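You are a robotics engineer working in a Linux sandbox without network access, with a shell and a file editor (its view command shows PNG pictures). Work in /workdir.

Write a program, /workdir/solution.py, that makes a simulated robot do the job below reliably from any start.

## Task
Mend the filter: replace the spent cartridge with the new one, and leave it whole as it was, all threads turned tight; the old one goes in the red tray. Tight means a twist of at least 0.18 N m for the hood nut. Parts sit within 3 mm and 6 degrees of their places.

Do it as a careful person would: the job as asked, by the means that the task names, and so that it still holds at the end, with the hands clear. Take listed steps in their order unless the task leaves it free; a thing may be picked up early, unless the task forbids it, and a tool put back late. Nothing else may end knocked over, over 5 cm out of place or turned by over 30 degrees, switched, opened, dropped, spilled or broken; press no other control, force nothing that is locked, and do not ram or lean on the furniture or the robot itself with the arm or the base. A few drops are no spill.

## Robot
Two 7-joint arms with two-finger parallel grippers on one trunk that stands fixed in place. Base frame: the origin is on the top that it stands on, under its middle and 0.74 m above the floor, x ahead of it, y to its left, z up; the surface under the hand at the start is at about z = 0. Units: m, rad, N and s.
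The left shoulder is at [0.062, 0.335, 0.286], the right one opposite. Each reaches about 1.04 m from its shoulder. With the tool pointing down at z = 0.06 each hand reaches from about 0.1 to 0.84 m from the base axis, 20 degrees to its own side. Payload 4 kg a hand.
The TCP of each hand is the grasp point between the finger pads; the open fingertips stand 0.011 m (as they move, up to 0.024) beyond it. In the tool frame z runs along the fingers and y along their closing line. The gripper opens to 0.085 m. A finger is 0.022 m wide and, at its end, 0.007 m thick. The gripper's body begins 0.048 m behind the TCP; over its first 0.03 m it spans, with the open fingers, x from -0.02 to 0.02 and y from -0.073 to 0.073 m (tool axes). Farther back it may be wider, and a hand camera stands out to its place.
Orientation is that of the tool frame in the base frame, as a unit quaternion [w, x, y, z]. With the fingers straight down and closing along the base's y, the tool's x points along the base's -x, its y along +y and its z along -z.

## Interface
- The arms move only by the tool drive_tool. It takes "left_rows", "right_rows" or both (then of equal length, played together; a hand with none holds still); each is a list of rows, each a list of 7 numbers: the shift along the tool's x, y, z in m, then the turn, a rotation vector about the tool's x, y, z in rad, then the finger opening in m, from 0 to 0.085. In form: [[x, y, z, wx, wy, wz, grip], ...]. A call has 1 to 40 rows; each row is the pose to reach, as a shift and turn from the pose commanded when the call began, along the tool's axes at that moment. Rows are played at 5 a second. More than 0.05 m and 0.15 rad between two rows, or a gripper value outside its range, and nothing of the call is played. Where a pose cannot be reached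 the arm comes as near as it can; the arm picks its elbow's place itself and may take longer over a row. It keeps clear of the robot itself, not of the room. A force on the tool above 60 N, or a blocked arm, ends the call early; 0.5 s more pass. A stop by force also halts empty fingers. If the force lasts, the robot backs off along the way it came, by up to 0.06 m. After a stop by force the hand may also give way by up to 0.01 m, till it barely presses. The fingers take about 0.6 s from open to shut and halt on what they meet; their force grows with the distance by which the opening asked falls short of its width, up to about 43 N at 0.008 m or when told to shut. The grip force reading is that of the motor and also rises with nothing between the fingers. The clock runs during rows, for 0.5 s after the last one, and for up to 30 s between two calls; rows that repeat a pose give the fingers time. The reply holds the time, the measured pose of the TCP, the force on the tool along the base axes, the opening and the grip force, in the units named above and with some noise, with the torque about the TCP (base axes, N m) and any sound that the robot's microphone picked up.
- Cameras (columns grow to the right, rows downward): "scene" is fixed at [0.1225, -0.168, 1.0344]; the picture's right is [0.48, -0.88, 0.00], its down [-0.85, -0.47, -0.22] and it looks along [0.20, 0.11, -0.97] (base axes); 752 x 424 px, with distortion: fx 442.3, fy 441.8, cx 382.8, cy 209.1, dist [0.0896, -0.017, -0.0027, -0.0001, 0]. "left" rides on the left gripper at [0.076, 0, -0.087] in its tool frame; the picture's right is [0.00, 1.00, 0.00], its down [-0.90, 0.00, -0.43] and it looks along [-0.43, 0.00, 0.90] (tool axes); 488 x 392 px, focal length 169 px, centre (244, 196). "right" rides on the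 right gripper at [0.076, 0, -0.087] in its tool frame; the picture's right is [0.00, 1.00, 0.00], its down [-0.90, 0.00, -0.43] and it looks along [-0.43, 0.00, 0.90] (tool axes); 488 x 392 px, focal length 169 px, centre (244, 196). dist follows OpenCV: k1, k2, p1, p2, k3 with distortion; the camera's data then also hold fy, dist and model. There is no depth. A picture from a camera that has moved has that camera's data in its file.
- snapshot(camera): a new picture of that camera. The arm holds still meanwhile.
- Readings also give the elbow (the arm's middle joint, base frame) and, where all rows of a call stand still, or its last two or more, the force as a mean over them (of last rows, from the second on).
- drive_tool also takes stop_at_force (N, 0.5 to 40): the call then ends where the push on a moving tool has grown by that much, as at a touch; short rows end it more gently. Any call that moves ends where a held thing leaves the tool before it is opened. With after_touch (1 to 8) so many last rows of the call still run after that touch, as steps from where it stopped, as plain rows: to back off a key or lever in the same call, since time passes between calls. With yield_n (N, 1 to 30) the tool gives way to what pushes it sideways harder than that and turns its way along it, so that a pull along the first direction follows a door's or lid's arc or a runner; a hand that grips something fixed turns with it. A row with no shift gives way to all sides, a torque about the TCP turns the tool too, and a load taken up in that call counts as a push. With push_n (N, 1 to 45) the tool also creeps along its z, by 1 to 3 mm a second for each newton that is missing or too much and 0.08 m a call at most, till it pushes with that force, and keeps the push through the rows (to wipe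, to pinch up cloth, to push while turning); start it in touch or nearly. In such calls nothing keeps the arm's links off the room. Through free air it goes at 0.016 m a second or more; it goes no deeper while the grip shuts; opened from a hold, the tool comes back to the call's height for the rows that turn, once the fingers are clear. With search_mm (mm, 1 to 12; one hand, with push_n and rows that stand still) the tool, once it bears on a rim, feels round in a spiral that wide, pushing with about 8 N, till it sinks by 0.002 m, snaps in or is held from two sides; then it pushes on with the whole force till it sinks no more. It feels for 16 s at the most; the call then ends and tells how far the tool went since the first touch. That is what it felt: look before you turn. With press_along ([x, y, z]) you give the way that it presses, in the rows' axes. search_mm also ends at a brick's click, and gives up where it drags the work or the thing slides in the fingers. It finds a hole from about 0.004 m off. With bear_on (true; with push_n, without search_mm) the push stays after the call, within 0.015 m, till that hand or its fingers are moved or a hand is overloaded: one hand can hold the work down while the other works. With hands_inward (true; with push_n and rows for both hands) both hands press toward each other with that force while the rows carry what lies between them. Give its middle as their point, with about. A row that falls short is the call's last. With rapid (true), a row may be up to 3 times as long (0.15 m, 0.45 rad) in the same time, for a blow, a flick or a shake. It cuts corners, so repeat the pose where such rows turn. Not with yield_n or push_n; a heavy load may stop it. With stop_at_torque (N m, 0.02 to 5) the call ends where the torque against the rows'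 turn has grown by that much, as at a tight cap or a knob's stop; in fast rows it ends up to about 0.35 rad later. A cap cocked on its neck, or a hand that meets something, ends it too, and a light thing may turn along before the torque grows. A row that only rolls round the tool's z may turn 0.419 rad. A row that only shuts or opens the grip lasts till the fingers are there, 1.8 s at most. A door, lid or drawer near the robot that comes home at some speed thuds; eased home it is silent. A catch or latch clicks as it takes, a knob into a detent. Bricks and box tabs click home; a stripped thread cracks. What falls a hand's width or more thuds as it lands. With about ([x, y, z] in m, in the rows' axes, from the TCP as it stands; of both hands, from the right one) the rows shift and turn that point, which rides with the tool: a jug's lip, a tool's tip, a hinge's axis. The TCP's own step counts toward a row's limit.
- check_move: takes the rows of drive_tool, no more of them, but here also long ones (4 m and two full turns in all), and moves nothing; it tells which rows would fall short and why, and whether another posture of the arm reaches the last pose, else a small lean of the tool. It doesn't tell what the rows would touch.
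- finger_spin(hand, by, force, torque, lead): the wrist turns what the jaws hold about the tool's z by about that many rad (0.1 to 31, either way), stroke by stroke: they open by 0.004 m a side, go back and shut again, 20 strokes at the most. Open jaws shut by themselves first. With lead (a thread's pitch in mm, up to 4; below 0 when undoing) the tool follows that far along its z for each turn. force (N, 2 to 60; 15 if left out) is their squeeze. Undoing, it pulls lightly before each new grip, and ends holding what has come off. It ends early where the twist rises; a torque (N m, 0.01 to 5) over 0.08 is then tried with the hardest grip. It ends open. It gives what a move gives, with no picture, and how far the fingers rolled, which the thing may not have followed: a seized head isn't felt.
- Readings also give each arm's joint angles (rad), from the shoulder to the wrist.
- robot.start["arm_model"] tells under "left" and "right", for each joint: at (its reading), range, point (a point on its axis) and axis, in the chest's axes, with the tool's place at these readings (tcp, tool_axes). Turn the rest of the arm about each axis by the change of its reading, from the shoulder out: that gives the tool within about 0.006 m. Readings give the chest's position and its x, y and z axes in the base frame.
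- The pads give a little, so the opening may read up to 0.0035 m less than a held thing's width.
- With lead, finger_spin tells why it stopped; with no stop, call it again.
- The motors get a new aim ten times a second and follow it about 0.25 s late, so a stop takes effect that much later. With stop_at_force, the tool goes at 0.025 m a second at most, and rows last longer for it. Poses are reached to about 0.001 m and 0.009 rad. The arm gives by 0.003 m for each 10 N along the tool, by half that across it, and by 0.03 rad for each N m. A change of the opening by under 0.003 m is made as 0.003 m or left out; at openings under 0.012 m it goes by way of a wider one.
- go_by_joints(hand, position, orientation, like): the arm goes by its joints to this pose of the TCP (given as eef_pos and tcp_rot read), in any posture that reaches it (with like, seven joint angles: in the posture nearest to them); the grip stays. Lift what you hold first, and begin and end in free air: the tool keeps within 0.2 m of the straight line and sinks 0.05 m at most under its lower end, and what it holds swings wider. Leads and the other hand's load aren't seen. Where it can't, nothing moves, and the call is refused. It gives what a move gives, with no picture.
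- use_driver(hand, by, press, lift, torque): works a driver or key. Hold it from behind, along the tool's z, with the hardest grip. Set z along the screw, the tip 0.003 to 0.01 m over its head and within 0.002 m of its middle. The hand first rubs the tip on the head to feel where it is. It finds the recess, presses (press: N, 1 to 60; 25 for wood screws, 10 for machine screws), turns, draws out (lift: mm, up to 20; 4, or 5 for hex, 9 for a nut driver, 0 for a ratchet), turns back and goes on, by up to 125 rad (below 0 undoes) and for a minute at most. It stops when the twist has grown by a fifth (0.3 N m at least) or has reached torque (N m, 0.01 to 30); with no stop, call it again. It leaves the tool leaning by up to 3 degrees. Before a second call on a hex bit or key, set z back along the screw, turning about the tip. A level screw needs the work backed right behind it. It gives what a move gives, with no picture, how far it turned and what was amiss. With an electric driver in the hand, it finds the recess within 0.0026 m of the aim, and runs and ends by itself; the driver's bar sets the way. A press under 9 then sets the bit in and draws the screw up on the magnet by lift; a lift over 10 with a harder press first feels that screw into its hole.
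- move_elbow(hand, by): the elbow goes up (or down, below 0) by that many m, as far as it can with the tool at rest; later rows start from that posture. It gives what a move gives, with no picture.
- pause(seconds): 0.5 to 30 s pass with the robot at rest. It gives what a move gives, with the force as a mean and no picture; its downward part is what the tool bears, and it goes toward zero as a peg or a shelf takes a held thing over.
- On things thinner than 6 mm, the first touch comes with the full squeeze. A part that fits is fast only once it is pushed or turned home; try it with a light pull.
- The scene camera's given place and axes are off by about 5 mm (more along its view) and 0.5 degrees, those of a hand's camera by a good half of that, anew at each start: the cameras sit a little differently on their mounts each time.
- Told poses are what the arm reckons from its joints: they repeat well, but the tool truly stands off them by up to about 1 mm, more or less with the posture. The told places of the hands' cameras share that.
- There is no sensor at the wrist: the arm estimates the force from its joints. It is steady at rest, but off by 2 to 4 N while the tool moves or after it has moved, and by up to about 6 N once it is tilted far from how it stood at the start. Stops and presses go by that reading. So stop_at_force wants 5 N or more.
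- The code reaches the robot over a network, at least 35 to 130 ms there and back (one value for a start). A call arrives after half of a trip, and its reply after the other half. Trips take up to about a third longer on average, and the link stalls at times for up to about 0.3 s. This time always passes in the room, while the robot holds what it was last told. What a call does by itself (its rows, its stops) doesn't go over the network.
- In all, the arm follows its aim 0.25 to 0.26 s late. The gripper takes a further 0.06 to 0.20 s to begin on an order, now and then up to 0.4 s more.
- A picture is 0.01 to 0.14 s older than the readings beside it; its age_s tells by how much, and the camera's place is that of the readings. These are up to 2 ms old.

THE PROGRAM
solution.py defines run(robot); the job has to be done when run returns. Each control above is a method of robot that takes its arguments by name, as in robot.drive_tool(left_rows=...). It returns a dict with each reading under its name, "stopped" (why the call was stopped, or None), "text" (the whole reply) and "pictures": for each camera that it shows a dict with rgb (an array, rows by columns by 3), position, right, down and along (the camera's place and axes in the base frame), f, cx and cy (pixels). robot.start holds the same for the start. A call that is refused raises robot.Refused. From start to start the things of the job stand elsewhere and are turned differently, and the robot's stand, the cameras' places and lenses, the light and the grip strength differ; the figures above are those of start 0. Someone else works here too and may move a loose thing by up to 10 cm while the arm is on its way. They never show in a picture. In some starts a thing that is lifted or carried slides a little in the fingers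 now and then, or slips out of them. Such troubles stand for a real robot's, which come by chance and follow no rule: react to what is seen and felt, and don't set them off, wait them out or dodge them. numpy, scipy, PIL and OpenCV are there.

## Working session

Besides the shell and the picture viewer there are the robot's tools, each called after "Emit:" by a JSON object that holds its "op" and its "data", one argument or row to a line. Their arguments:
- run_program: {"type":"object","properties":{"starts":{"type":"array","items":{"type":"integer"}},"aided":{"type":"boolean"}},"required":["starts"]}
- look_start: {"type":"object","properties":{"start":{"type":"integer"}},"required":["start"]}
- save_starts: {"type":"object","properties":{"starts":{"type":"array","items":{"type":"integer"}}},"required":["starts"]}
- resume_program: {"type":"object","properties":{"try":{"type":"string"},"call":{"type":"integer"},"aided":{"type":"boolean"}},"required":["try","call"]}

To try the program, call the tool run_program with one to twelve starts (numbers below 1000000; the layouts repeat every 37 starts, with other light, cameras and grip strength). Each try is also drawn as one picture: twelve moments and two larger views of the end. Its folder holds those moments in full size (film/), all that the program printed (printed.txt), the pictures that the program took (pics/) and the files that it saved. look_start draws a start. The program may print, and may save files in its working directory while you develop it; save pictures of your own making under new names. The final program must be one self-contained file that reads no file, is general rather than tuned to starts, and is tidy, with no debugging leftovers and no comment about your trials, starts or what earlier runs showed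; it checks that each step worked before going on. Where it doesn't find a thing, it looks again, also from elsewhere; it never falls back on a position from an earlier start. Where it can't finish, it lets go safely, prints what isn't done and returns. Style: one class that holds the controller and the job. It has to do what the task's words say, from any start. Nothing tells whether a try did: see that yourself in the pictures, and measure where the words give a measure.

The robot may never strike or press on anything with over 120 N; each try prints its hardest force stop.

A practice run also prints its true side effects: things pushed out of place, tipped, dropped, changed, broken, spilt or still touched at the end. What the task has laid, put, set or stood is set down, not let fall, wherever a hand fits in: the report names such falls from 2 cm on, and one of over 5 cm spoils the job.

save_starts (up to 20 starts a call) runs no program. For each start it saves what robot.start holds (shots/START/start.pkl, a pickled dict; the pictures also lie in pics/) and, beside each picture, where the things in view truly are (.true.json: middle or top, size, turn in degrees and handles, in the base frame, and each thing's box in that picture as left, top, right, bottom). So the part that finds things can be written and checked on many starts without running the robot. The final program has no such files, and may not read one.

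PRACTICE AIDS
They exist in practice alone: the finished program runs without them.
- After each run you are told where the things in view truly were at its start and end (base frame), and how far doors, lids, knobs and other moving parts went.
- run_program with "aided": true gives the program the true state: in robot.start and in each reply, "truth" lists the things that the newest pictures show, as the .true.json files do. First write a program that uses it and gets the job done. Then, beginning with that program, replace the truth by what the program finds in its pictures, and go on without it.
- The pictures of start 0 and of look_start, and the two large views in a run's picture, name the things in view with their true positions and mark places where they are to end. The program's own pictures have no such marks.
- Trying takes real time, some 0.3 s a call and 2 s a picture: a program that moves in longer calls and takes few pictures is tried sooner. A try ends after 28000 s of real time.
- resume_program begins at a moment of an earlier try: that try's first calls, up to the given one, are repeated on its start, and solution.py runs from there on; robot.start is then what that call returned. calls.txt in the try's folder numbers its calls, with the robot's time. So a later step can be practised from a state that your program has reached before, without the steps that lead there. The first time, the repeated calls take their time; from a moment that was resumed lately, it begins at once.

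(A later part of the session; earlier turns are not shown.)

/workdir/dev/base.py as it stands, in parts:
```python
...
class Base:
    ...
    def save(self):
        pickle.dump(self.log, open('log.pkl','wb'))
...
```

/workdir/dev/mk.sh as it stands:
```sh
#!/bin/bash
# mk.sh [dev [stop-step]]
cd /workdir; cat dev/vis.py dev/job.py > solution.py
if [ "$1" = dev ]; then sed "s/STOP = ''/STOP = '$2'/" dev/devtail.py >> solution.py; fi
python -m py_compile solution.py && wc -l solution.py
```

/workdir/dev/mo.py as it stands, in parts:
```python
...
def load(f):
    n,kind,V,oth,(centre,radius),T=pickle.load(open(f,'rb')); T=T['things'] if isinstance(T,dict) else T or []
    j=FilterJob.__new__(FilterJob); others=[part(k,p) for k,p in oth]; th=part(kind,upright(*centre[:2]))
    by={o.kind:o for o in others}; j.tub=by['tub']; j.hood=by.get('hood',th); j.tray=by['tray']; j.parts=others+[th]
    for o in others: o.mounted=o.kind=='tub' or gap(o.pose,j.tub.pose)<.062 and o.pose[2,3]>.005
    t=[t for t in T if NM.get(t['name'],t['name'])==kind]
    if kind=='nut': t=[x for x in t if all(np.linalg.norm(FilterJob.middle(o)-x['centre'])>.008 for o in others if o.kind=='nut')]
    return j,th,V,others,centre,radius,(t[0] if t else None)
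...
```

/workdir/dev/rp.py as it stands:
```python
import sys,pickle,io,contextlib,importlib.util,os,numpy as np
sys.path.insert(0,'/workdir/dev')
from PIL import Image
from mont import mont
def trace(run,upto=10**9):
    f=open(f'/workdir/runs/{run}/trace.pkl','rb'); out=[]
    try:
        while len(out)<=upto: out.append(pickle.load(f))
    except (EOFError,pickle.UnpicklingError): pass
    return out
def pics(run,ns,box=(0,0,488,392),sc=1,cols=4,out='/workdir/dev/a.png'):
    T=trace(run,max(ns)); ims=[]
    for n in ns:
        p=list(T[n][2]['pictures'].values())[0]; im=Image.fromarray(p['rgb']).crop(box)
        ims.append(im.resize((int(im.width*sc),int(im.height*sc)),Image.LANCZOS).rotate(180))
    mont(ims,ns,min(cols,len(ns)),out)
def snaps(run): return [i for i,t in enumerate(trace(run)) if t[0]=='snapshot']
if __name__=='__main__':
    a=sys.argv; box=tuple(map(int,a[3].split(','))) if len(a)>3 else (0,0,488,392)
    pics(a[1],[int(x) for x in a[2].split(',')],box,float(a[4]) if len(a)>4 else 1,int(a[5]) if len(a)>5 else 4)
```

Emit:
{"op": "run_program", "data": {
  "starts": [5003,5021,7110,7152,20417,20466,31337,48203,90209,123456,500017,777779]
}}

```text
start 5003: the program ran to its end; ended at 953 s after 607 calls; force stops 0; side effects: none; picture: runs/032_start5003/film.png
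truly, at the start (base frame, m): filter tub middle [0.219, -0.092, 0.033], turned -128.0 degrees; new cartridge middle [0.366, 0.02, 0.028], turned 117.0 degrees; fan hood middle [0.219, -0.092, 0.066], turned -128.0 degrees; hood nut middle [0.255, -0.047, 0.072], turned -128.0 degrees; hood nut middle [0.183, -0.138, 0.072], turned -128.0 degrees; red tray top [0.277, 0.168, 0.004], turned -99.0 degrees; fume filter leaflet middle [0.538, -0.104, 0.133], turned -83.0 degrees; scrap tray middle [0.277, 0.168, 0.013], turned -99.0 degrees; extruder cover middle [0.34, -0.445, 0.007], turned -84.0 degrees; tension lever middle [0.22, -0.479, 0.007], turned -80.0 degrees; extruder body middle [0.33, -0.545, 0.011], turned -98.0 degrees
truly, at the end (base frame, m): filter tub middle [0.22, -0.092, 0.033], turned -128.0 degrees; fan hood middle [0.22, -0.093, 0.066], turned -128.0 degrees; hood nut middle [0.256, -0.047, 0.072], turned 20.0 degrees; hood nut middle [0.184, -0.138, 0.072], turned 82.0 degrees; spent cartridge middle [0.278, 0.172, 0.032], turned -9.0 degrees; red tray top [0.277, 0.168, 0.004], turned -99.0 degrees; fume filter leaflet middle [0.538, -0.104, 0.133], turned -83.0 degrees; scrap tray middle [0.277, 0.168, 0.013], turned -99.0 degrees; pivot bush middle [0.23, -0.57, 0.008], turned -90.0 degrees; extruder body middle [0.33, -0.545, 0.011], turned -98.0 degrees; tension lever middle [0.22, -0.479, 0.007], turned -80.0 degrees; extruder cover middle [0.34, -0.445, 0.007], turned -84.0 degrees; feed knob middle [0.305, -0.78, 0.007], turned 90.0 degrees; idler bearing middle [0.23, -0.79, 0.004], turned -90.0 degrees; extruder leaflet middle [0.559, -0.68, 0.133], turned -90.0 degrees
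While trying to put the new cartridge in: the new cartridge slipped out of the fingers
While trying to put the new cartridge in: the new cartridge slipped out of the fingers
A nut is tight; the twist on it read 0.44 N m.
A nut is tight; the twist on it read 0.53 N m.
The filter is mended.

start 5021: the program ran to its end; ended at 1005 s after 643 calls; force stops 0; side effects: none; picture: runs/032_start5021/film.png
truly, at the start (base frame, m): filter tub middle [0.266, -0.091, 0.033], turned -105.0 degrees; new cartridge middle [0.255, -0.22, 0.028], turned 14.0 degrees; fan hood middle [0.266, -0.091, 0.066], turned -105.0 degrees; hood nut middle [0.281, -0.035, 0.072], turned -105.0 degrees; hood nut middle [0.251, -0.147, 0.072], turned -105.0 degrees; red tray top [0.305, 0.193, 0.004], turned -65.0 degrees; fume filter leaflet middle [0.541, -0.031, 0.133], turned -82.0 degrees; extruder cover middle [0.34, -0.445, 0.007], turned -84.0 degrees; extruder body middle [0.33, -0.545, 0.011], turned -98.0 degrees; tension lever middle [0.22, -0.479, 0.007], turned -80.0 degrees; scrap tray middle [0.305, 0.193, 0.013], turned -65.0 degrees; extruder leaflet middle [0.559, -0.68, 0.133], turned -90.0 degrees; pivot bush middle [0.23, -0.57, 0.008], turned -90.0 degrees
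truly, at the end (base frame, m): filter tub middle [0.266, -0.09, 0.033], turned -105.0 degrees; fan hood middle [0.265, -0.09, 0.066], turned -105.0 degrees; hood nut middle [0.281, -0.034, 0.072], turned -97.0 degrees; hood nut middle [0.251, -0.146, 0.072], turned 109.0 degrees; spent cartridge middle [0.307, 0.193, 0.032], turned -63.0 degrees; red tray top [0.305, 0.193, 0.004], turned -65.0 degrees; fume filter leaflet middle [0.541, -0.031, 0.133], turned -82.0 degrees; pivot bush middle [0.23, -0.57, 0.008], turned -90.0 degrees; scrap tray middle [0.305, 0.193, 0.013], turned -65.0 degrees; tension lever middle [0.22, -0.479, 0.007], turned -80.0 degrees; extruder body middle [0.33, -0.545, 0.011], turned -98.0 degrees; extruder cover middle [0.34, -0.445, 0.007], turned -84.0 degrees; idler bearing middle [0.23, -0.79, 0.004], turned -90.0 degrees; feed knob middle [0.305, -0.78, 0.007], turned 90.0 degrees; extruder leaflet middle [0.559, -0.68, 0.133], turned -90.0 degrees; drive gear middle [0.23, -0.85, 0.007], turned 90.0 degrees
While trying to put the new cartridge in: the new cartridge has been moved
A nut is tight; the twist on it read 0.40 N m.
While trying to put the second nut on: the nut slipped out of the fingers
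A nut is tight; the twist on it read 0.35 N m.
The filter is mended.

start 7110: the program ran to its end; ended at 833 s after 524 calls; force stops 0; side effects: none; picture: runs/032_start7110/film.png
truly, at the start (base frame, m): filter tub middle [0.232, -0.045, 0.033], turned -124.0 degrees; new cartridge middle [0.4, -0.032, 0.028], turned 6.0 degrees; fan hood middle [0.232, -0.045, 0.066], turned -124.0 degrees; hood nut middle [0.264, 0.004, 0.072], turned -124.0 degrees; hood nut middle [0.2, -0.093, 0.072], turned -124.0 degrees; red tray top [0.367, 0.153, 0.004], turned -58.0 degrees; fume filter leaflet middle [0.586, 0.058, 0.133], turned -85.0 degrees; extruder cover middle [0.39, -0.395, 0.007], turned -84.0 degrees; scrap tray middle [0.367, 0.153, 0.013], turned -58.0 degrees; extruder body middle [0.38, -0.495, 0.011], turned -98.0 degrees; tension lever middle [0.27, -0.429, 0.007], turned -80.0 degrees
truly, at the end (base frame, m): filter tub middle [0.232, -0.045, 0.033], turned -124.0 degrees; fan hood middle [0.233, -0.045, 0.066], turned -124.0 degrees; hood nut middle [0.264, 0.004, 0.072], turned 36.0 degrees; hood nut middle [0.2, -0.093, 0.072], turned 44.0 degrees; spent cartridge middle [0.37, 0.153, 0.032], turned -55.0 degrees; red tray top [0.367, 0.153, 0.004], turned -58.0 degrees; scrap tray middle [0.367, 0.153, 0.013], turned -58.0 degrees; pivot bush middle [0.28, -0.52, 0.008], turned -90.0 degrees; tension lever middle [0.27, -0.429, 0.007], turned -80.0 degrees; extruder body middle [0.38, -0.495, 0.011], turned -98.0 degrees; fume filter leaflet middle [0.586, 0.058, 0.133], turned -85.0 degrees; idler bearing middle [0.28, -0.74, 0.004], turned -90.0 degrees; feed knob middle [0.355, -0.73, 0.007], turned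 90.0 degrees; extruder cover middle [0.39, -0.395, 0.007], turned -84.0 degrees; drive gear middle [0.28, -0.8, 0.007], turned 90.0 degrees; hex screwdriver middle [0.393, -0.881, 0.076], turned -90.0 degrees
A nut is tight; the twist on it read 0.36 N m.
A nut is tight; the twist on it read 0.40 N m.
The filter is mended.

start 7152: the program ran to its end; ended at 862 s after 509 calls; force stops 0; side effects: none; picture: runs/032_start7152/film.png
truly, at the start (base frame, m): filter tub middle [0.473, 0.049, 0.033], turned -9.0 degrees; new cartridge middle [0.461, -0.075, 0.028], turned -36.0 degrees; fan hood middle [0.473, 0.049, 0.066], turned -9.0 degrees; hood nut middle [0.416, 0.058, 0.072], turned -9.0 degrees; hood nut middle [0.531, 0.04, 0.072], turned -9.0 degrees; red tray top [0.179, 0.076, 0.004], turned 26.0 degrees; fume filter leaflet middle [0.536, 0.273, 0.133], turned -5.0 degrees; scrap tray middle [0.179, 0.076, 0.013], turned 26.0 degrees
truly, at the end (base frame, m): filter tub middle [0.473, 0.05, 0.033], turned -9.0 degrees; new cartridge middle [0.474, 0.053, 0.036], turned -8.0 degrees; fan hood middle [0.473, 0.049, 0.066], turned -8.0 degrees; hood nut middle [0.416, 0.058, 0.072], turned 172.0 degrees; hood nut middle [0.531, 0.041, 0.072], turned 171.0 degrees; spent cartridge middle [0.177, 0.077, 0.032], turned 116.0 degrees; red tray top [0.179, 0.077, 0.004], turned 26.0 degrees; fume filter leaflet middle [0.536, 0.273, 0.133], turned -5.0 degrees; scrap tray middle [0.179, 0.077, 0.013], turned 26.0 degrees; extruder cover middle [0.795, 0.09, 0.007], turned 6.0 degrees; tension lever middle [0.829, -0.03, 0.007], turned 10.0 degrees
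A nut is tight; the twist on it read 0.45 N m.
A nut is tight; the twist on it read 0.34 N m.
The filter is mended.

start 20417: the program ran to its end; ended at 969 s after 619 calls; force stops 0; side effects: none; picture: runs/032_start20417/film.png
truly, at the start (base frame, m): filter tub middle [0.64, 0.449, 0.033], turned -114.0 degrees; new cartridge middle [0.603, 0.291, 0.028], turned -98.0 degrees; fan hood middle [0.64, 0.449, 0.066], turned -114.0 degrees; hood nut middle [0.664, 0.502, 0.072], turned -114.0 degrees; hood nut middle [0.617, 0.396, 0.072], turned -114.0 degrees; red tray top [0.786, 0.578, 0.004], turned -118.0 degrees; extruder body middle [0.308, 0.053, 0.011], turned -143.0 degrees; extruder cover middle [0.385, 0.117, 0.007], turned -129.0 degrees; extruder leaflet middle [0.374, -0.204, 0.133], turned -135.0 degrees; tension lever middle [0.277, 0.178, 0.007], turned -125.0 degrees; pivot bush middle [0.219, 0.106, 0.008], turned -135.0 degrees; feed knob middle [0.124, -0.095, 0.007], turned 45.0 degrees; scrap tray middle [0.786, 0.578, 0.013], turned -118.0 degrees
truly, at the end (base frame, m): filter tub middle [0.64, 0.449, 0.033], turned -114.0 degrees; fan hood middle [0.64, 0.45, 0.066], turned -114.0 degrees; hood nut middle [0.663, 0.502, 0.072], turned -3.0 degrees; hood nut middle [0.617, 0.396, 0.072], turned 139.0 degrees; spent cartridge middle [0.774, 0.577, 0.032], turned -28.0 degrees; red tray top [0.786, 0.578, 0.004], turned -118.0 degrees; scrap tray middle [0.786, 0.578, 0.013], turned -118.0 degrees; fume filter leaflet middle [0.853, 0.277, 0.133], turned -138.0 degrees; extruder leaflet middle [0.374, -0.204, 0.133], turned -135.0 degrees; hex screwdriver middle [0.044, -0.229, 0.076], turned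 -135.0 degrees; feed knob middle [0.124, -0.095, 0.007], turned 45.0 degrees; extruder body middle [0.308, 0.053, 0.011], turned -143.0 degrees; idler bearing middle [0.064, -0.05, 0.004], turned -135.0 degrees; pivot bush middle [0.219, 0.106, 0.008], turned -135.0 degrees; drive gear middle [0.021, -0.092, 0.007], turned 45.0 degrees; pressure spring middle [-0.018, -0.152, 0.009], turned -135.0 degrees
While trying to put the spent cartridge in the tray: the tray doesn't stay where it is
While trying to put the new cartridge in: the new cartridge has been moved
A nut is tight; the twist on it read 0.36 N m.
A nut is tight; the twist on it read 0.57 N m.
The filter is mended.

start 20466: the program ran to its end; ended at 854 s after 535 calls; force stops 0; side effects: none; picture: runs/032_start20466/film.png
truly, at the start (base frame, m): filter tub middle [0.344, -0.091, 0.033], turned -126.0 degrees; new cartridge middle [0.209, -0.19, 0.028], turned 64.0 degrees; fan hood middle [0.344, -0.091, 0.066], turned -126.0 degrees; hood nut middle [0.378, -0.044, 0.072], turned -126.0 degrees; hood nut middle [0.31, -0.138, 0.072], turned -126.0 degrees; red tray top [0.325, 0.133, 0.004], turned -67.0 degrees; fume filter leaflet middle [0.596, -0.101, 0.133], turned -98.0 degrees; extruder cover middle [0.39, -0.495, 0.007], turned -84.0 degrees; tension lever middle [0.27, -0.529, 0.007], turned -80.0 degrees; scrap tray middle [0.325, 0.133, 0.013], turned -67.0 degrees; extruder body middle [0.38, -0.595, 0.011], turned -98.0 degrees
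truly, at the end (base frame, m): filter tub middle [0.344, -0.09, 0.033], turned -126.0 degrees; fan hood middle [0.345, -0.09, 0.066], turned -126.0 degrees; hood nut middle [0.378, -0.043, 0.072], turned 86.0 degrees; hood nut middle [0.31, -0.138, 0.072], turned 65.0 degrees; spent cartridge middle [0.326, 0.13, 0.032], turned -157.0 degrees; fume filter leaflet middle [0.596, -0.101, 0.133], turned -98.0 degrees; scrap tray middle [0.325, 0.133, 0.013], turned -67.0 degrees; tension lever middle [0.27, -0.529, 0.007], turned -80.0 degrees; pivot bush middle [0.28, -0.62, 0.008], turned -90.0 degrees; extruder body middle [0.38, -0.595, 0.011], turned -98.0 degrees; extruder cover middle [0.39, -0.495, 0.007], turned -84.0 degrees
A nut is tight; the twist on it read 0.34 N m.
A nut is tight; the twist on it read 0.41 N m.
The filter is mended.

start 31337: the program ran to its end; ended at 1231 s after 766 calls; force stops 0; side effects: none; picture: runs/032_start31337/film.png
truly, at the start (base frame, m): filter tub middle [0.223, 0.033, 0.033], turned -113.0 degrees; new cartridge middle [0.369, -0.117, 0.028], turned 94.0 degrees; fan hood middle [0.223, 0.033, 0.066], turned -113.0 degrees; hood nut middle [0.246, 0.087, 0.072], turned -113.0 degrees; hood nut middle [0.2, -0.02, 0.072], turned -113.0 degrees; red tray top [0.387, 0.068, 0.004], turned -3.0 degrees; fume filter leaflet middle [0.623, -0.017, 0.133], turned -89.0 degrees; scrap tray middle [0.387, 0.068, 0.013], turned -3.0 degrees; extruder cover middle [0.39, -0.395, 0.007], turned -84.0 degrees
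truly, at the end (base frame, m): filter tub middle [0.359, 0.25, 0.033], turned -34.0 degrees; new cartridge middle [0.258, 0.163, 0.028], turned 150.0 degrees; fan hood middle [0.283, -0.232, 0.02], turned -149.0 degrees; hood nut middle [0.179, -0.089, 0.021], turned 33.0 degrees; spent cartridge middle [0.387, 0.07, 0.032], turned -2.0 degrees; red tray top [0.387, 0.068, 0.004], turned -3.0 degrees; scrap tray middle [0.387, 0.068, 0.013], turned -3.0 degrees; fume filter leaflet middle [0.623, -0.017, 0.133], turned -89.0 degrees
While trying to take the hood off: the hood slipped out of the fingers
While trying to take the hood off: the hood didn't come to rest where it should
While trying to take the hood off: the hood didn't come to rest where it should
While trying to take the hood off: the hood didn't come to rest where it should
While trying to put the new cartridge in: the new cartridge slipped out of the fingers
While trying to put the new cartridge in: the new cartridge slipped out of the fingers
While trying to put the new cartridge in: the new cartridge doesn't go into its place
While trying to put the new cartridge in: the new cartridge doesn't go into its place
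While trying to put the new cartridge in: the new cartridge doesn't go into its place
While trying to put the new cartridge in: the new cartridge doesn't go into its place
While trying to put the new cartridge in: the new cartridge slipped out of the fingers
While trying to put the new cartridge in: the new cartridge doesn't go into its place
Not done: put the new cartridge in; put the hood on; put the first nut on; tighten the first nut; put the second nut on; tighten the second nut; set the filter straight; check the result

start 48203: the program ran to its end; ended at 881 s after 560 calls; force stops 0; side effects: none; picture: runs/032_start48203/film.png
truly, at the start (base frame, m): filter tub middle [0.545, 0.429, 0.033], turned -122.0 degrees; new cartridge middle [0.4, 0.363, 0.028], turned -82.0 degrees; fan hood middle [0.545, 0.429, 0.066], turned -122.0 degrees; hood nut middle [0.576, 0.478, 0.072], turned -122.0 degrees; hood nut middle [0.514, 0.38, 0.072], turned -122.0 degrees; red tray top [0.756, 0.563, 0.004], turned -131.0 degrees; extruder cover middle [0.35, 0.081, 0.007], turned -129.0 degrees; extruder body middle [0.272, 0.018, 0.011], turned -143.0 degrees; tension lever middle [0.241, 0.142, 0.007], turned -125.0 degrees; pivot bush middle [0.184, 0.071, 0.008], turned -135.0 degrees; extruder leaflet middle [0.338, -0.24, 0.133], turned -135.0 degrees; scrap tray middle [0.756, 0.563, 0.013], turned -131.0 degrees; fume filter leaflet middle [0.728, 0.187, 0.133], turned -126.0 degrees; feed knob middle [0.088, -0.131, 0.007], turned 45.0 degrees; idler bearing middle [0.028, -0.085, 0.004], turned -135.0 degrees
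truly, at the end (base frame, m): filter tub middle [0.546, 0.43, 0.033], turned -122.0 degrees; fan hood middle [0.546, 0.43, 0.066], turned -122.0 degrees; hood nut middle [0.576, 0.479, 0.072], turned 84.0 degrees; hood nut middle [0.515, 0.381, 0.072], turned 155.0 degrees; spent cartridge middle [0.742, 0.561, 0.032], turned -44.0 degrees; red tray top [0.756, 0.563, 0.004], turned -131.0 degrees; extruder cover middle [0.35, 0.081, 0.007], turned -129.0 degrees; extruder body middle [0.272, 0.018, 0.011], turned -143.0 degrees; tension lever middle [0.241, 0.142, 0.007], turned -125.0 degrees; pivot bush middle [0.184, 0.071, 0.008], turned -135.0 degrees; fume filter leaflet middle [0.728, 0.187, 0.133], turned -126.0 degrees; scrap tray middle [0.756, 0.563, 0.013], turned -131.0 degrees; extruder leaflet middle [0.338, -0.24, 0.133], turned -135.0 degrees; feed knob middle [0.088, -0.131, 0.007], turned 45.0 degrees; idler bearing middle [0.028, -0.085, 0.004], turned -135.0 degrees
While trying to put the first nut on: the nut isn't seen where it should be
While trying to put the first nut on: the nut no longer stands where it stood
A nut is tight; the twist on it read 0.42 N m.
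A nut is tight; the twist on it read 0.30 N m.
The filter is mended.

start 90209: the program ran to its end; ended at 888 s after 543 calls; force stops 0; side effects: none; picture: runs/032_start90209/film.png
truly, at the start (base frame, m): filter tub middle [0.3, 0.004, 0.033], turned -116.0 degrees; new cartridge middle [0.425, -0.162, 0.028], turned 88.0 degrees; fan hood middle [0.3, 0.004, 0.066], turned -116.0 degrees; hood nut middle [0.326, 0.056, 0.072], turned -116.0 degrees; hood nut middle [0.275, -0.048, 0.072], turned -116.0 degrees; red tray top [0.39, 0.21, 0.004], turned -64.0 degrees; fume filter leaflet middle [0.596, 0.038, 0.133], turned -94.0 degrees; scrap tray middle [0.39, 0.21, 0.013], turned -64.0 degrees; extruder cover middle [0.39, -0.395, 0.007], turned -84.0 degrees; tension lever middle [0.27, -0.429, 0.007], turned -80.0 degrees
truly, at the end (base frame, m): filter tub middle [0.3, 0.005, 0.033], turned -116.0 degrees; fan hood middle [0.3, 0.004, 0.066], turned -116.0 degrees; hood nut middle [0.325, 0.057, 0.072], turned 46.0 degrees; hood nut middle [0.274, -0.047, 0.072], turned 98.0 degrees; spent cartridge middle [0.391, 0.208, 0.032], turned -154.0 degrees; red tray top [0.39, 0.21, 0.004], turned -64.0 degrees; scrap tray middle [0.39, 0.21, 0.013], turned -64.0 degrees; fume filter leaflet middle [0.596, 0.038, 0.133], turned -94.0 degrees; pivot bush middle [0.28, -0.52, 0.008], turned -90.0 degrees; extruder body middle [0.38, -0.495, 0.011], turned -98.0 degrees; tension lever middle [0.27, -0.429, 0.007], turned -80.0 degrees; extruder cover middle [0.39, -0.395, 0.007], turned -84.0 degrees; feed knob middle [0.355, -0.73, 0.007], turned 90.0 degrees; idler bearing middle [0.28, -0.74, 0.004], turned -90.0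 degrees; extruder leaflet middle [0.609, -0.63, 0.133], turned -90.0 degrees
A nut is tight; the twist on it read 0.39 N m.
A nut is tight; the twist on it read 0.39 N m.
The filter is mended.

start 123456: the program ran to its end; ended at 844 s after 538 calls; force stops 0; side effects: none; picture: runs/032_start123456/film.png
truly, at the start (base frame, m): filter tub middle [0.403, 0.01, 0.033], turned -72.0 degrees; new cartridge middle [0.39, -0.125, 0.028], turned -51.0 degrees; fan hood middle [0.403, 0.01, 0.066], turned -72.0 degrees; hood nut middle [0.385, 0.065, 0.072], turned -72.0 degrees; hood nut middle [0.421, -0.045, 0.072], turned -72.0 degrees; red tray top [0.213, -0.096, 0.004], turned -22.0 degrees; fume filter leaflet middle [0.605, 0.009, 0.133], turned -93.0 degrees; extruder cover middle [0.39, -0.395, 0.007], turned -84.0 degrees; extruder body middle [0.38, -0.495, 0.011], turned -98.0 degrees; tension lever middle [0.27, -0.429, 0.007], turned -80.0 degrees; scrap tray middle [0.213, -0.096, 0.013], turned -22.0 degrees
truly, at the end (base frame, m): filter tub middle [0.403, 0.01, 0.033], turned -72.0 degrees; fan hood middle [0.403, 0.01, 0.066], turned -71.0 degrees; hood nut middle [0.385, 0.065, 0.072], turned 88.0 degrees; hood nut middle [0.421, -0.045, 0.072], turned 57.0 degrees; spent cartridge middle [0.215, -0.098, 0.032], turned -112.0 degrees; red tray top [0.213, -0.097, 0.004], turned -22.0 degrees; fume filter leaflet middle [0.605, 0.009, 0.133], turned -93.0 degrees; scrap tray middle [0.213, -0.097, 0.013], turned -22.0 degrees; pivot bush middle [0.28, -0.52, 0.008], turned -90.0 degrees; tension lever middle [0.27, -0.429, 0.007], turned -80.0 degrees; extruder body middle [0.38, -0.495, 0.011], turned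 -98.0 degrees; extruder cover middle [0.39, -0.395, 0.007], turned -84.0 degrees; extruder leaflet middle [0.609, -0.63, 0.133], turned -90.0 degrees; feed knob middle [0.355, -0.73, 0.007], turned 90.0 degrees; idler bearing middle [0.28, -0.74, 0.004], turned -90.0 degrees
A nut is tight; the twist on it read 0.40 N m.
A nut is tight; the twist on it read 0.37 N m.
The filter is mended.

start 500017: the program ran to its end; ended at 835 s after 513 calls; force stops 0; side effects: none; picture: runs/032_start500017/film.png
truly, at the start (base frame, m): filter tub middle [0.275, -0.021, 0.033], turned -100.0 degrees; new cartridge middle [0.175, -0.183, 0.028], turned 50.0 degrees; fan hood middle [0.275, -0.021, 0.066], turned -100.0 degrees; hood nut middle [0.285, 0.036, 0.072], turned -100.0 degrees; hood nut middle [0.264, -0.078, 0.072], turned -100.0 degrees; red tray top [0.239, 0.172, 0.004], turned -57.0 degrees; fume filter leaflet middle [0.498, 0.158, 0.133], turned -95.0 degrees; extruder cover middle [0.34, -0.345, 0.007], turned -84.0 degrees; scrap tray middle [0.239, 0.172, 0.013], turned -57.0 degrees; extruder body middle [0.33, -0.445, 0.011], turned -98.0 degrees; tension lever middle [0.22, -0.379, 0.007], turned -80.0 degrees; extruder leaflet middle [0.559, -0.58, 0.133], turned -90.0 degrees
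truly, at the end (base frame, m): filter tub middle [0.274, -0.021, 0.033], turned -101.0 degrees; fan hood middle [0.274, -0.02, 0.066], turned -101.0 degrees; hood nut middle [0.285, 0.036, 0.072], turned 117.0 degrees; hood nut middle [0.264, -0.078, 0.072], turned 84.0 degrees; spent cartridge middle [0.254, 0.16, 0.032], turned -57.0 degrees; red tray top [0.239, 0.172, 0.004], turned -57.0 degrees; scrap tray middle [0.239, 0.172, 0.013], turned -57.0 degrees; fume filter leaflet middle [0.498, 0.158, 0.133], turned -95.0 degrees; extruder body middle [0.33, -0.445, 0.011], turned -98.0 degrees; pivot bush middle [0.23, -0.47, 0.008], turned -90.0 degrees; tension lever middle [0.22, -0.379, 0.007], turned -80.0 degrees; extruder leaflet middle [0.559, -0.58, 0.133], turned -90.0 degrees; extruder cover middle [0.34, -0.345, 0.007], turned -84.0 degrees; feed knob middle [0.305, -0.68, 0.007], turned 90.0 degrees; idler bearing middle [0.23, -0.69, 0.004], turned -90.0 degrees; cap screw middle [0.345, -0.75, 0.022], turned 90.0 degrees
A nut is tight; the twist on it read 0.56 N m.
A nut is tight; the twist on it read 0.32 N m.
The filter is mended.

start 777779: the program ran to its end; ended at 889 s after 547 calls; force stops 0; side effects: none; picture: runs/032_start777779/film.png
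truly, at the start (base frame, m): filter tub middle [0.343, -0.03, 0.033], turned -35.0 degrees; new cartridge middle [0.288, -0.183, 0.028], turned 171.0 degrees; fan hood middle [0.343, -0.03, 0.066], turned -35.0 degrees; hood nut middle [0.296, 0.003, 0.072], turned -35.0 degrees; hood nut middle [0.391, -0.063, 0.072], turned -35.0 degrees; red tray top [0.274, 0.157, 0.004], turned -106.0 degrees; fume filter leaflet middle [0.542, 0.056, 0.133], turned -91.0 degrees; scrap tray middle [0.274, 0.157, 0.013], turned -106.0 degrees; extruder cover middle [0.34, -0.445, 0.007], turned -84.0 degrees; extruder body middle [0.33, -0.545, 0.011], turned -98.0 degrees; tension lever middle [0.22, -0.479, 0.007], turned -80.0 degrees
truly, at the end (base frame, m): filter tub middle [0.343, -0.029, 0.033], turned -35.0 degrees; fan hood middle [0.342, -0.029, 0.066], turned -35.0 degrees; hood nut middle [0.296, 0.004, 0.072], turned 104.0 degrees; hood nut middle [0.39, -0.062, 0.072], turned 82.0 degrees; spent cartridge middle [0.274, 0.161, 0.032], turned -17.0 degrees; red tray top [0.274, 0.157, 0.004], turned -106.0 degrees; fume filter leaflet middle [0.542, 0.056, 0.133], turned -91.0 degrees; scrap tray middle [0.274, 0.157, 0.013], turned -106.0 degrees; extruder body middle [0.33, -0.545, 0.011], turned -98.0 degrees; pivot bush middle [0.23, -0.57, 0.008], turned -90.0 degrees; tension lever middle [0.22, -0.479, 0.007], turned -80.0 degrees; extruder cover middle [0.34, -0.445, 0.007], turned -84.0 degrees; extruder leaflet middle [0.559, -0.68, 0.133], turned -90.0 degrees; feed knob middle [0.305, -0.78, 0.007], turned 90.0 degrees; idler bearing middle [0.23, -0.79, 0.004], turned -90.0 degrees
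A nut is tight; the twist on it read 0.42 N m.
A nut is tight; the twist on it read 0.34 N m.
The filter is mended.
```

```bash
cd /workdir && cp solution.py dev/solution_032.py && ls runs/032_start31337 && ls runs/032_start31337/pics | wc -l && sed -n 145,215p runs/032_start31337/calls.txt | cut -c1-170
```

```text
calls.txt
film
film.png
pics
printed.txt
solution.py
428
145 319.0 s drive_tool
146 321.2 s drive_tool
147 321.3 s snapshot
148 323.7 s drive_tool
149 323.8 s snapshot
150 325.0 s drive_tool
151 326.7 s drive_tool
152 326.8 s snapshot
153 329.3 s drive_tool
154 330.3 s drive_tool
155 331.3 s drive_tool
156 332.5 s drive_tool
157 335.7 s drive_tool
158 335.8 s snapshot
159 339.1 s drive_tool
160 339.2 s snapshot
161 342.4 s drive_tool
162 342.5 s snapshot
163 345.8 s drive_tool
164 345.9 s snapshot
165 357.9 s drive_tool
166 359.1 s drive_tool
167 361.3 s drive_tool
168 361.4 s snapshot
169 363.9 s drive_tool
170 364.0 s snapshot
171 365.1 s drive_tool
172 370.6 s drive_tool
173 370.8 s snapshot
174 372.8 s drive_tool
175 376.6 s drive_tool
176 376.7 s snapshot
177 380.8 s drive_tool
178 382.0 s drive_tool
179 384.0 s drive_tool
180 388.4 s drive_tool
181 388.5 s snapshot
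182 392.4 s drive_tool
183 393.5 s drive_tool
184 395.5 s drive_tool
185 397.5 s drive_tool
186 397.6 s snapshot
187 401.2 s drive_tool
188 402.7 s drive_tool
189 403.9 s drive_tool
190 405.9 s drive_tool
191 410.3 s drive_tool
192 410.4 s snapshot
193 414.8 s drive_tool
194 418.4 s drive_tool
195 419.9 s drive_tool
196 420.9 s drive_tool
197 423.3 s drive_tool
198 424.3 s drive_tool
199 425.5 s drive_tool
200 427.7 s drive_tool
201 427.8 s snapshot
202 431.1 s drive_tool
203 431.2 s snapshot
204 434.4 s drive_tool
205 434.5 s snapshot
206 437.8 s drive_tool
207 437.9 s snapshot
208 444.9 s drive_tool
209 449.7 s drive_tool
210 451.1 s drive_tool
211 451.3 s snapshot
212 453.3 s drive_tool
213 455.3 s drive_tool
214 455.4 s snapshot
215 455.5 s snapshot
```

View /workdir/runs/032_start31337/film.png

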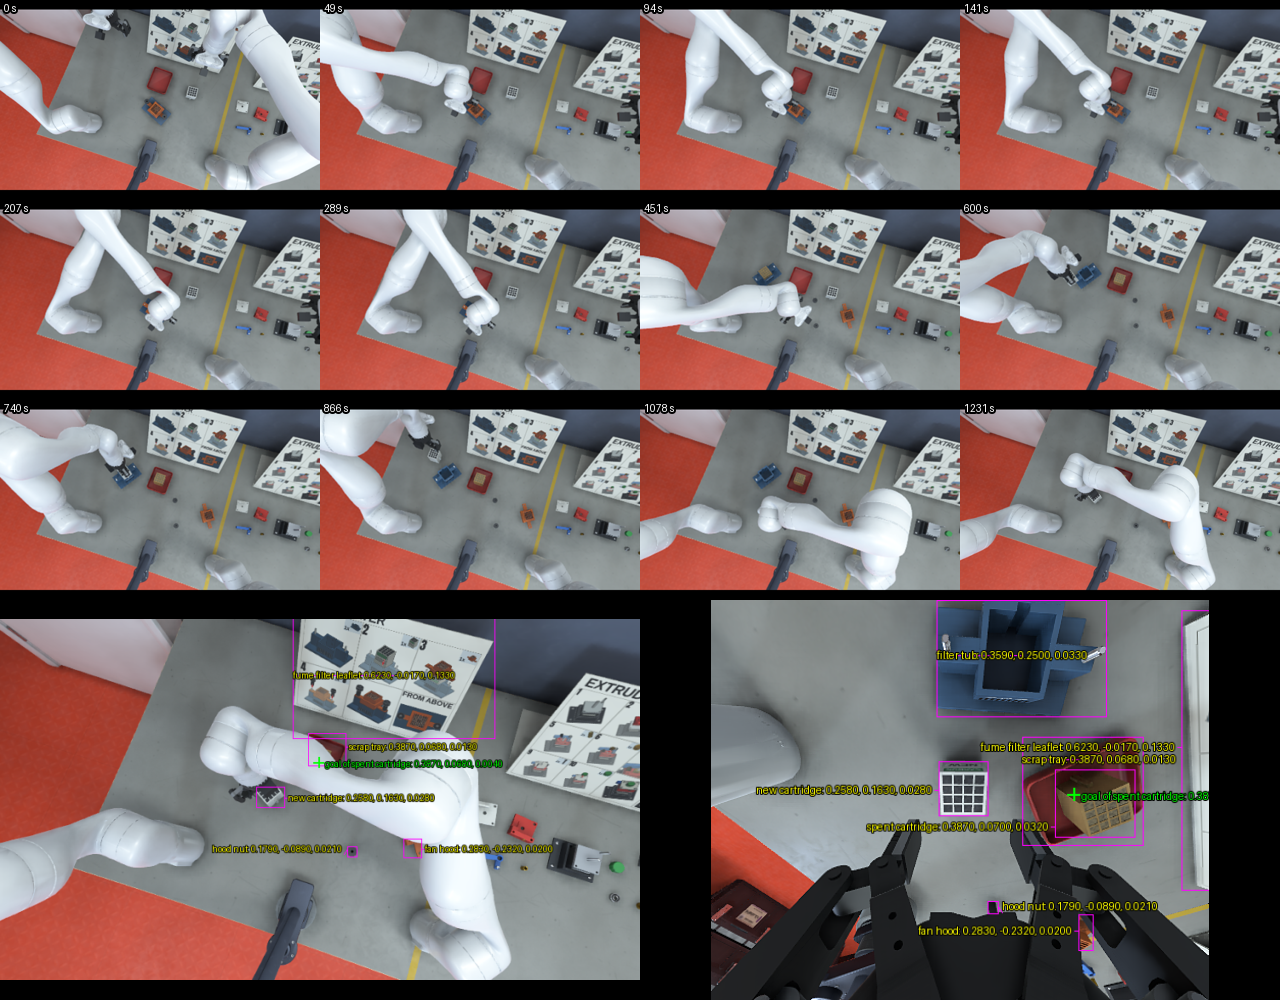

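```bash
cd /workdir && dev/mk.sh dev "put the hood on"
```

```text
1587 solution.py
```

Emit:
{"op": "run_program", "data": {
  "starts": [31337,20417],
  "aided": true
}}

```text
start 31337: the program ran to its end; ended at 436 s after 226 calls; force stops 0; side effects: none; picture: runs/033_start31337/film.png
truly, at the start (base frame, m): filter tub middle [0.223, 0.033, 0.033], turned -113.0 degrees; new cartridge middle [0.369, -0.117, 0.028], turned 94.0 degrees; fan hood middle [0.223, 0.033, 0.066], turned -113.0 degrees; hood nut middle [0.246, 0.087, 0.072], turned -113.0 degrees; hood nut middle [0.2, -0.02, 0.072], turned -113.0 degrees; red tray top [0.387, 0.068, 0.004], turned -3.0 degrees; fume filter leaflet middle [0.623, -0.017, 0.133], turned -89.0 degrees; scrap tray middle [0.387, 0.068, 0.013], turned -3.0 degrees; extruder cover middle [0.39, -0.395, 0.007], turned -84.0 degrees
truly, at the end (base frame, m): filter tub middle [0.22, 0.041, 0.033], turned -109.0 degrees; fan hood middle [0.221, 0.041, 0.066], turned -109.0 degrees; hood nut middle [0.305, -0.045, 0.021], turned 65.0 degrees; hood nut middle [0.196, -0.089, 0.021], turned 92.0 degrees; spent cartridge middle [0.389, 0.068, 0.032], turned -94.0 degrees; red tray top [0.387, 0.068, 0.004], turned -3.0 degrees; scrap tray middle [0.387, 0.068, 0.013], turned -3.0 degrees; pivot bush middle [0.28, -0.52, 0.008], turned -90.0 degrees; extruder body middle [0.38, -0.495, 0.011], turned -98.0 degrees; tension lever middle [0.27, -0.429, 0.007], turned -80.0 degrees; extruder cover middle [0.39, -0.395, 0.007], turned -84.0 degrees; fume filter leaflet middle [0.623, -0.017, 0.133], turned -89.0 degrees; extruder leaflet middle [0.609, -0.63, 0.133], turned -90.0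 degrees; feed knob middle [0.355, -0.73, 0.007], turned 90.0 degrees; idler bearing middle [0.28, -0.74, 0.004], turned -90.0 degrees

start 20417: the program ran to its end; ended at 473 s after 243 calls; force stops 0; side effects: none; picture: runs/033_start20417/film.png
truly, at the start (base frame, m): filter tub middle [0.64, 0.449, 0.033], turned -114.0 degrees; new cartridge middle [0.603, 0.291, 0.028], turned -98.0 degrees; fan hood middle [0.64, 0.449, 0.066], turned -114.0 degrees; hood nut middle [0.664, 0.502, 0.072], turned -114.0 degrees; hood nut middle [0.617, 0.396, 0.072], turned -114.0 degrees; red tray top [0.786, 0.578, 0.004], turned -118.0 degrees; extruder body middle [0.308, 0.053, 0.011], turned -143.0 degrees; extruder cover middle [0.385, 0.117, 0.007], turned -129.0 degrees; extruder leaflet middle [0.374, -0.204, 0.133], turned -135.0 degrees; tension lever middle [0.277, 0.178, 0.007], turned -125.0 degrees; pivot bush middle [0.219, 0.106, 0.008], turned -135.0 degrees; feed knob middle [0.124, -0.095, 0.007], turned 45.0 degrees; scrap tray middle [0.786, 0.578, 0.013], turned -118.0 degrees
truly, at the end (base frame, m): filter tub middle [0.633, 0.455, 0.033], turned -116.0 degrees; fan hood middle [0.633, 0.456, 0.066], turned -116.0 degrees; hood nut middle [0.541, 0.487, 0.021], turned 91.0 degrees; hood nut middle [0.725, 0.428, 0.021], turned 85.0 degrees; spent cartridge middle [0.775, 0.575, 0.032], turned -29.0 degrees; scrap tray middle [0.786, 0.578, 0.013], turned -118.0 degrees; fume filter leaflet middle [0.853, 0.277, 0.133], turned -138.0 degrees; extruder leaflet middle [0.374, -0.204, 0.133], turned -135.0 degrees; hex screwdriver middle [0.044, -0.229, 0.076], turned -135.0 degrees; feed knob middle [0.124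, -0.095, 0.007], turned 45.0 degrees; extruder body middle [0.308, 0.053, 0.011], turned -143.0 degrees; idler bearing middle [0.064, -0.05, 0.004], turned -135.0 degrees; pivot bush middle [0.219, 0.106, 0.008], turned -135.0 degrees; drive gear middle [0.021, -0.092, 0.007], turned 45.0 degrees; pressure spring middle [-0.018, -0.152, 0.009], turned -135.0 degrees; extruder cover middle [0.385, 0.117, 0.007], turned -129.0 degrees
While trying to put the new cartridge in: the new cartridge has been moved
```

```bash
cd /workdir && cp dev/solution_032.py solution.py && ls runs/032_start31337/pics | grep png | sed -n 36,130p | tr '\n' ' '; cat dev/mp.py; cat runs/032_start31337/pics/$(ls runs/032_start31337/pics | grep json | sed -n 50p)
```

```text
168_left.png 175_left.png 177_left.png 180_left.png 182_left.png 186_left.png 192_left.png 194_left.png 196_left.png 199_left.png 203_left.png 205_left.png 209_left.png 212_left.png 218_left.png 223_left.png 230_left.png 240_left.png 242_left.png 244_left.png 246_left.png 251_left.png 254_left.png 255_scene.png 258_left.png 260_left.png 262_left.png 265_left.png 268_left.png 270_left.png 277_left.png 279_left.png 281_left.png 283_left.png 285_left.png 287_left.png 289_left.png 292_left.png 299_left.png 301_left.png 303_left.png 305_left.png 308_left.png 310_left.png 312_left.png 314_left.png 317_left.png 323_left.png 325_left.png 327_left.png 330_left.png 332_left.png 334_left.png 336_left.png 338_left.png 341_left.png 345_left.png 347_left.png 349_left.png 354_left.png 359_left.png 364_left.png 369_left.png 375_left.png 380_left.png 385_left.png 390_left.png 395_left.png 401_left.png 408_left.png 410_left.png 412_left.png 414_left.png 416_left.png 418_left.png 421_left.png 424_left.png 427_left.png 429_left.png 436_left.png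 441_left.png 446_left.png 451_left.png 456_left.png 461_left.png 466_left.png 472_left.png 477_left.png 483_left.png 489_left.png 491_left.png 493_left.png 495_left.png 497_left.png 499_left.png """mp.py box scale cols run:n run:n ..."""
import sys; sys.path.insert(0,'/workdir/dev')
from rp import *
box=tuple(map(int,sys.argv[1].split(','))); sc=float(sys.argv[2]); ims=[]; names=[]
for a in sys.argv[4:]:
    run,n=a.split(':'); n=int(n); T=trace(run,n+12)
    n=next(i for i in range(n,len(T)) if T[i][0]=='snapshot' and T[i][1]['camera']!='scene')
    im=Image.fromarray(list(T[n][2]['pictures'].values())[0]['rgb']).crop(box)
    ims.append(im.resize((int(im.width*sc),int(im.height*sc)),Image.LANCZOS).rotate(180)); names.append(run[4:]+':%d'%n)
mont(ims,names,min(int(sys.argv[3]),len(ims)),'/workdir/dev/a.png')
{"position": [0.4129, 0.2133, 0.2289], "right": [-0.4911, -0.8711, -0.0095], "down": [-0.787, 0.4389, 0.4337], "along": [-0.3736, 0.2204, -0.9011], "f": 169.2, "cx": 244.0, "cy": 196.0, "age_s": 0.017}
```

```bash
cd /workdir && cat > dev/pm.py <<'EOF'
"""pm.py run cols scale n n n ... : montage of a clean run's own pictures"""
import sys,glob,json
from PIL import Image, ImageDraw
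run,cols,sc=sys.argv[1],int(sys.argv[2]),float(sys.argv[3]); ims=[]
for n in sys.argv[4:]:
    f=glob.glob('/workdir/runs/%s/pics/%03d_*.png'%(run,int(n)))[0]; j=json.load(open(f[:-3]+'json'))
    im=Image.open(f).convert('RGB').rotate(180).resize((int(488*sc),int(392*sc)),Image.LANCZOS)
    ImageDraw.Draw(im).text((3,3),'%s %s'%(n,[round(x,3) for x in j['position']]),fill=(255,255,0)); ims.append(im)
w,h=ims[0].size; M=Image.new('RGB',(w*cols,h*((len(ims)+cols-1)//cols)))
for i,im in enumerate(ims): M.paste(im,(i%cols*w,i//cols*h))
M.save('/workdir/dev/a.png')
EOF
ls runs/032_start31337/pics | grep png | sed -n 28,36p | tr '\n' ' '; grep -c . runs/032_start31337/calls.txt; grep snapshot runs/032_start31337/calls.txt | sed -n 24,62p | awk '{printf "%s ",$1}'; python dev/pm.py 032_start31337 4 0.75 168 175 177 180 182 186 192 194 196 199 203 205 209 212 218 223
```

```text
125_left.png 131_left.png 136_left.png 142_left.png 148_left.png 154_left.png 160_left.png 165_left.png 168_left.png 766
93 98 103 108 113 118 123 128 133 136 142 144 147 149 152 158 160 162 164 168 170 173 176 181 186 192 201 203 205 207 211 214 215 218 220 222 225 228 230 
```

View /workdir/dev/a.png

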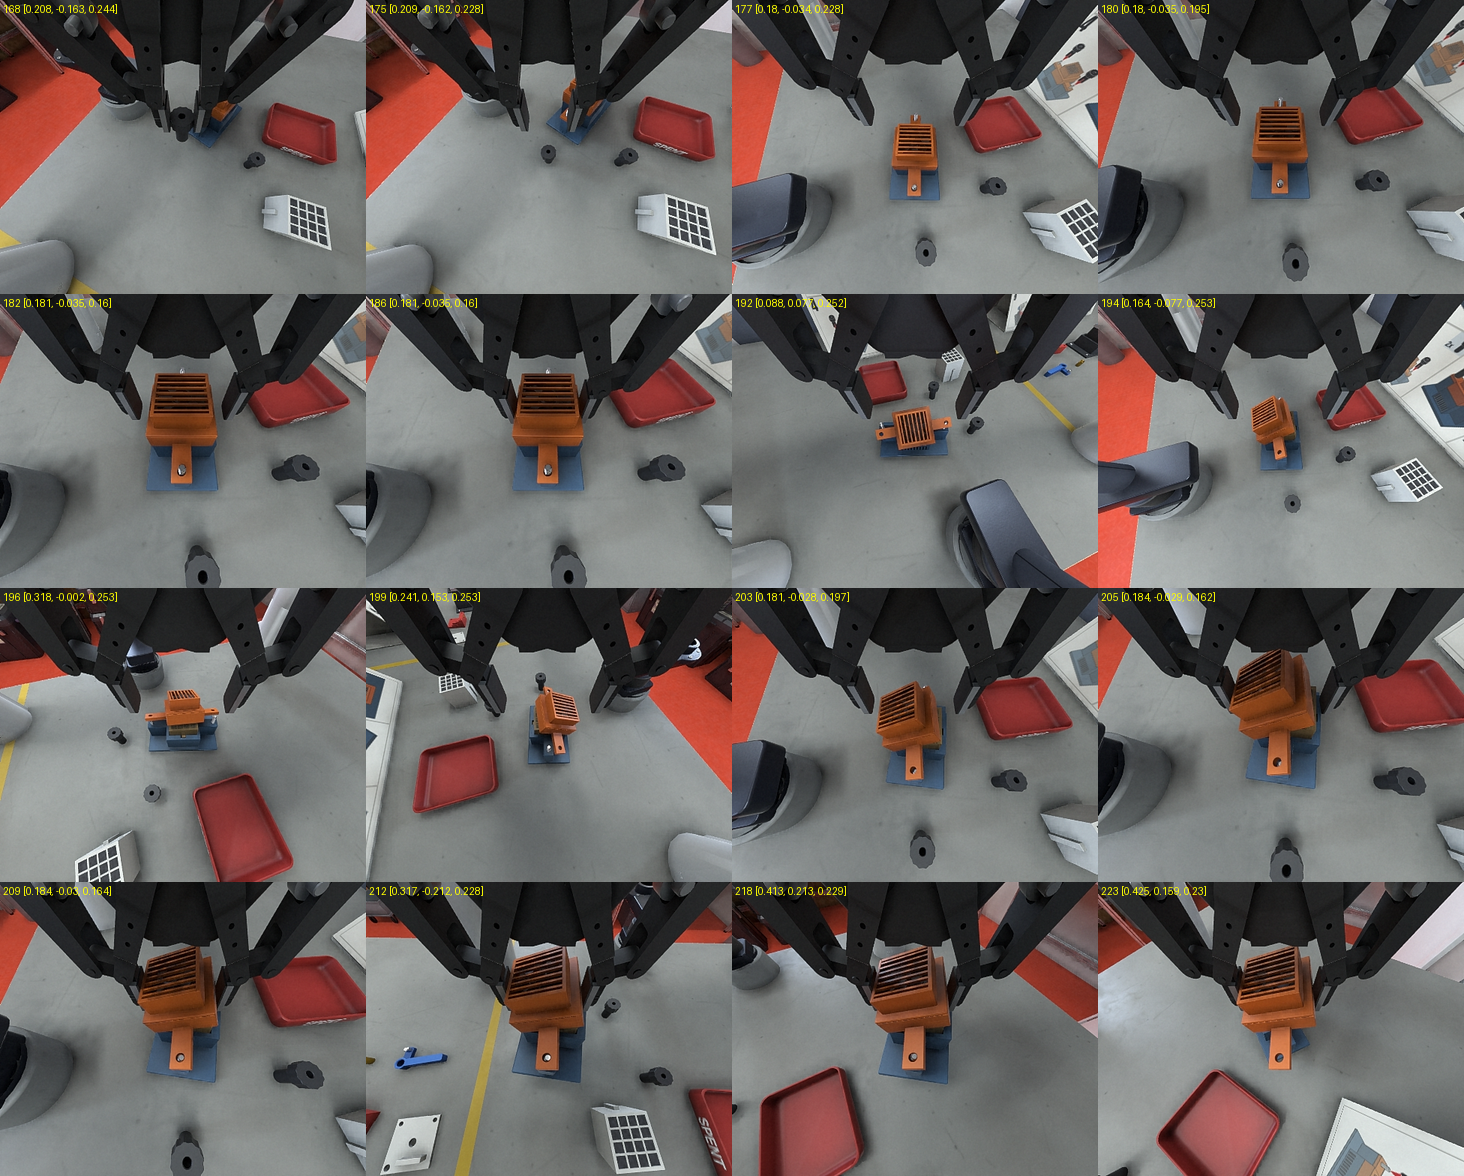

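```bash
cd /workdir && cmp solution.py dev/solution_032.py; python dev/pm.py 032_start31337 4 0.75 230 251 254 258 265 277 279 281 289 292 299 327 341 345 347 354
```

```text
(no output)
```

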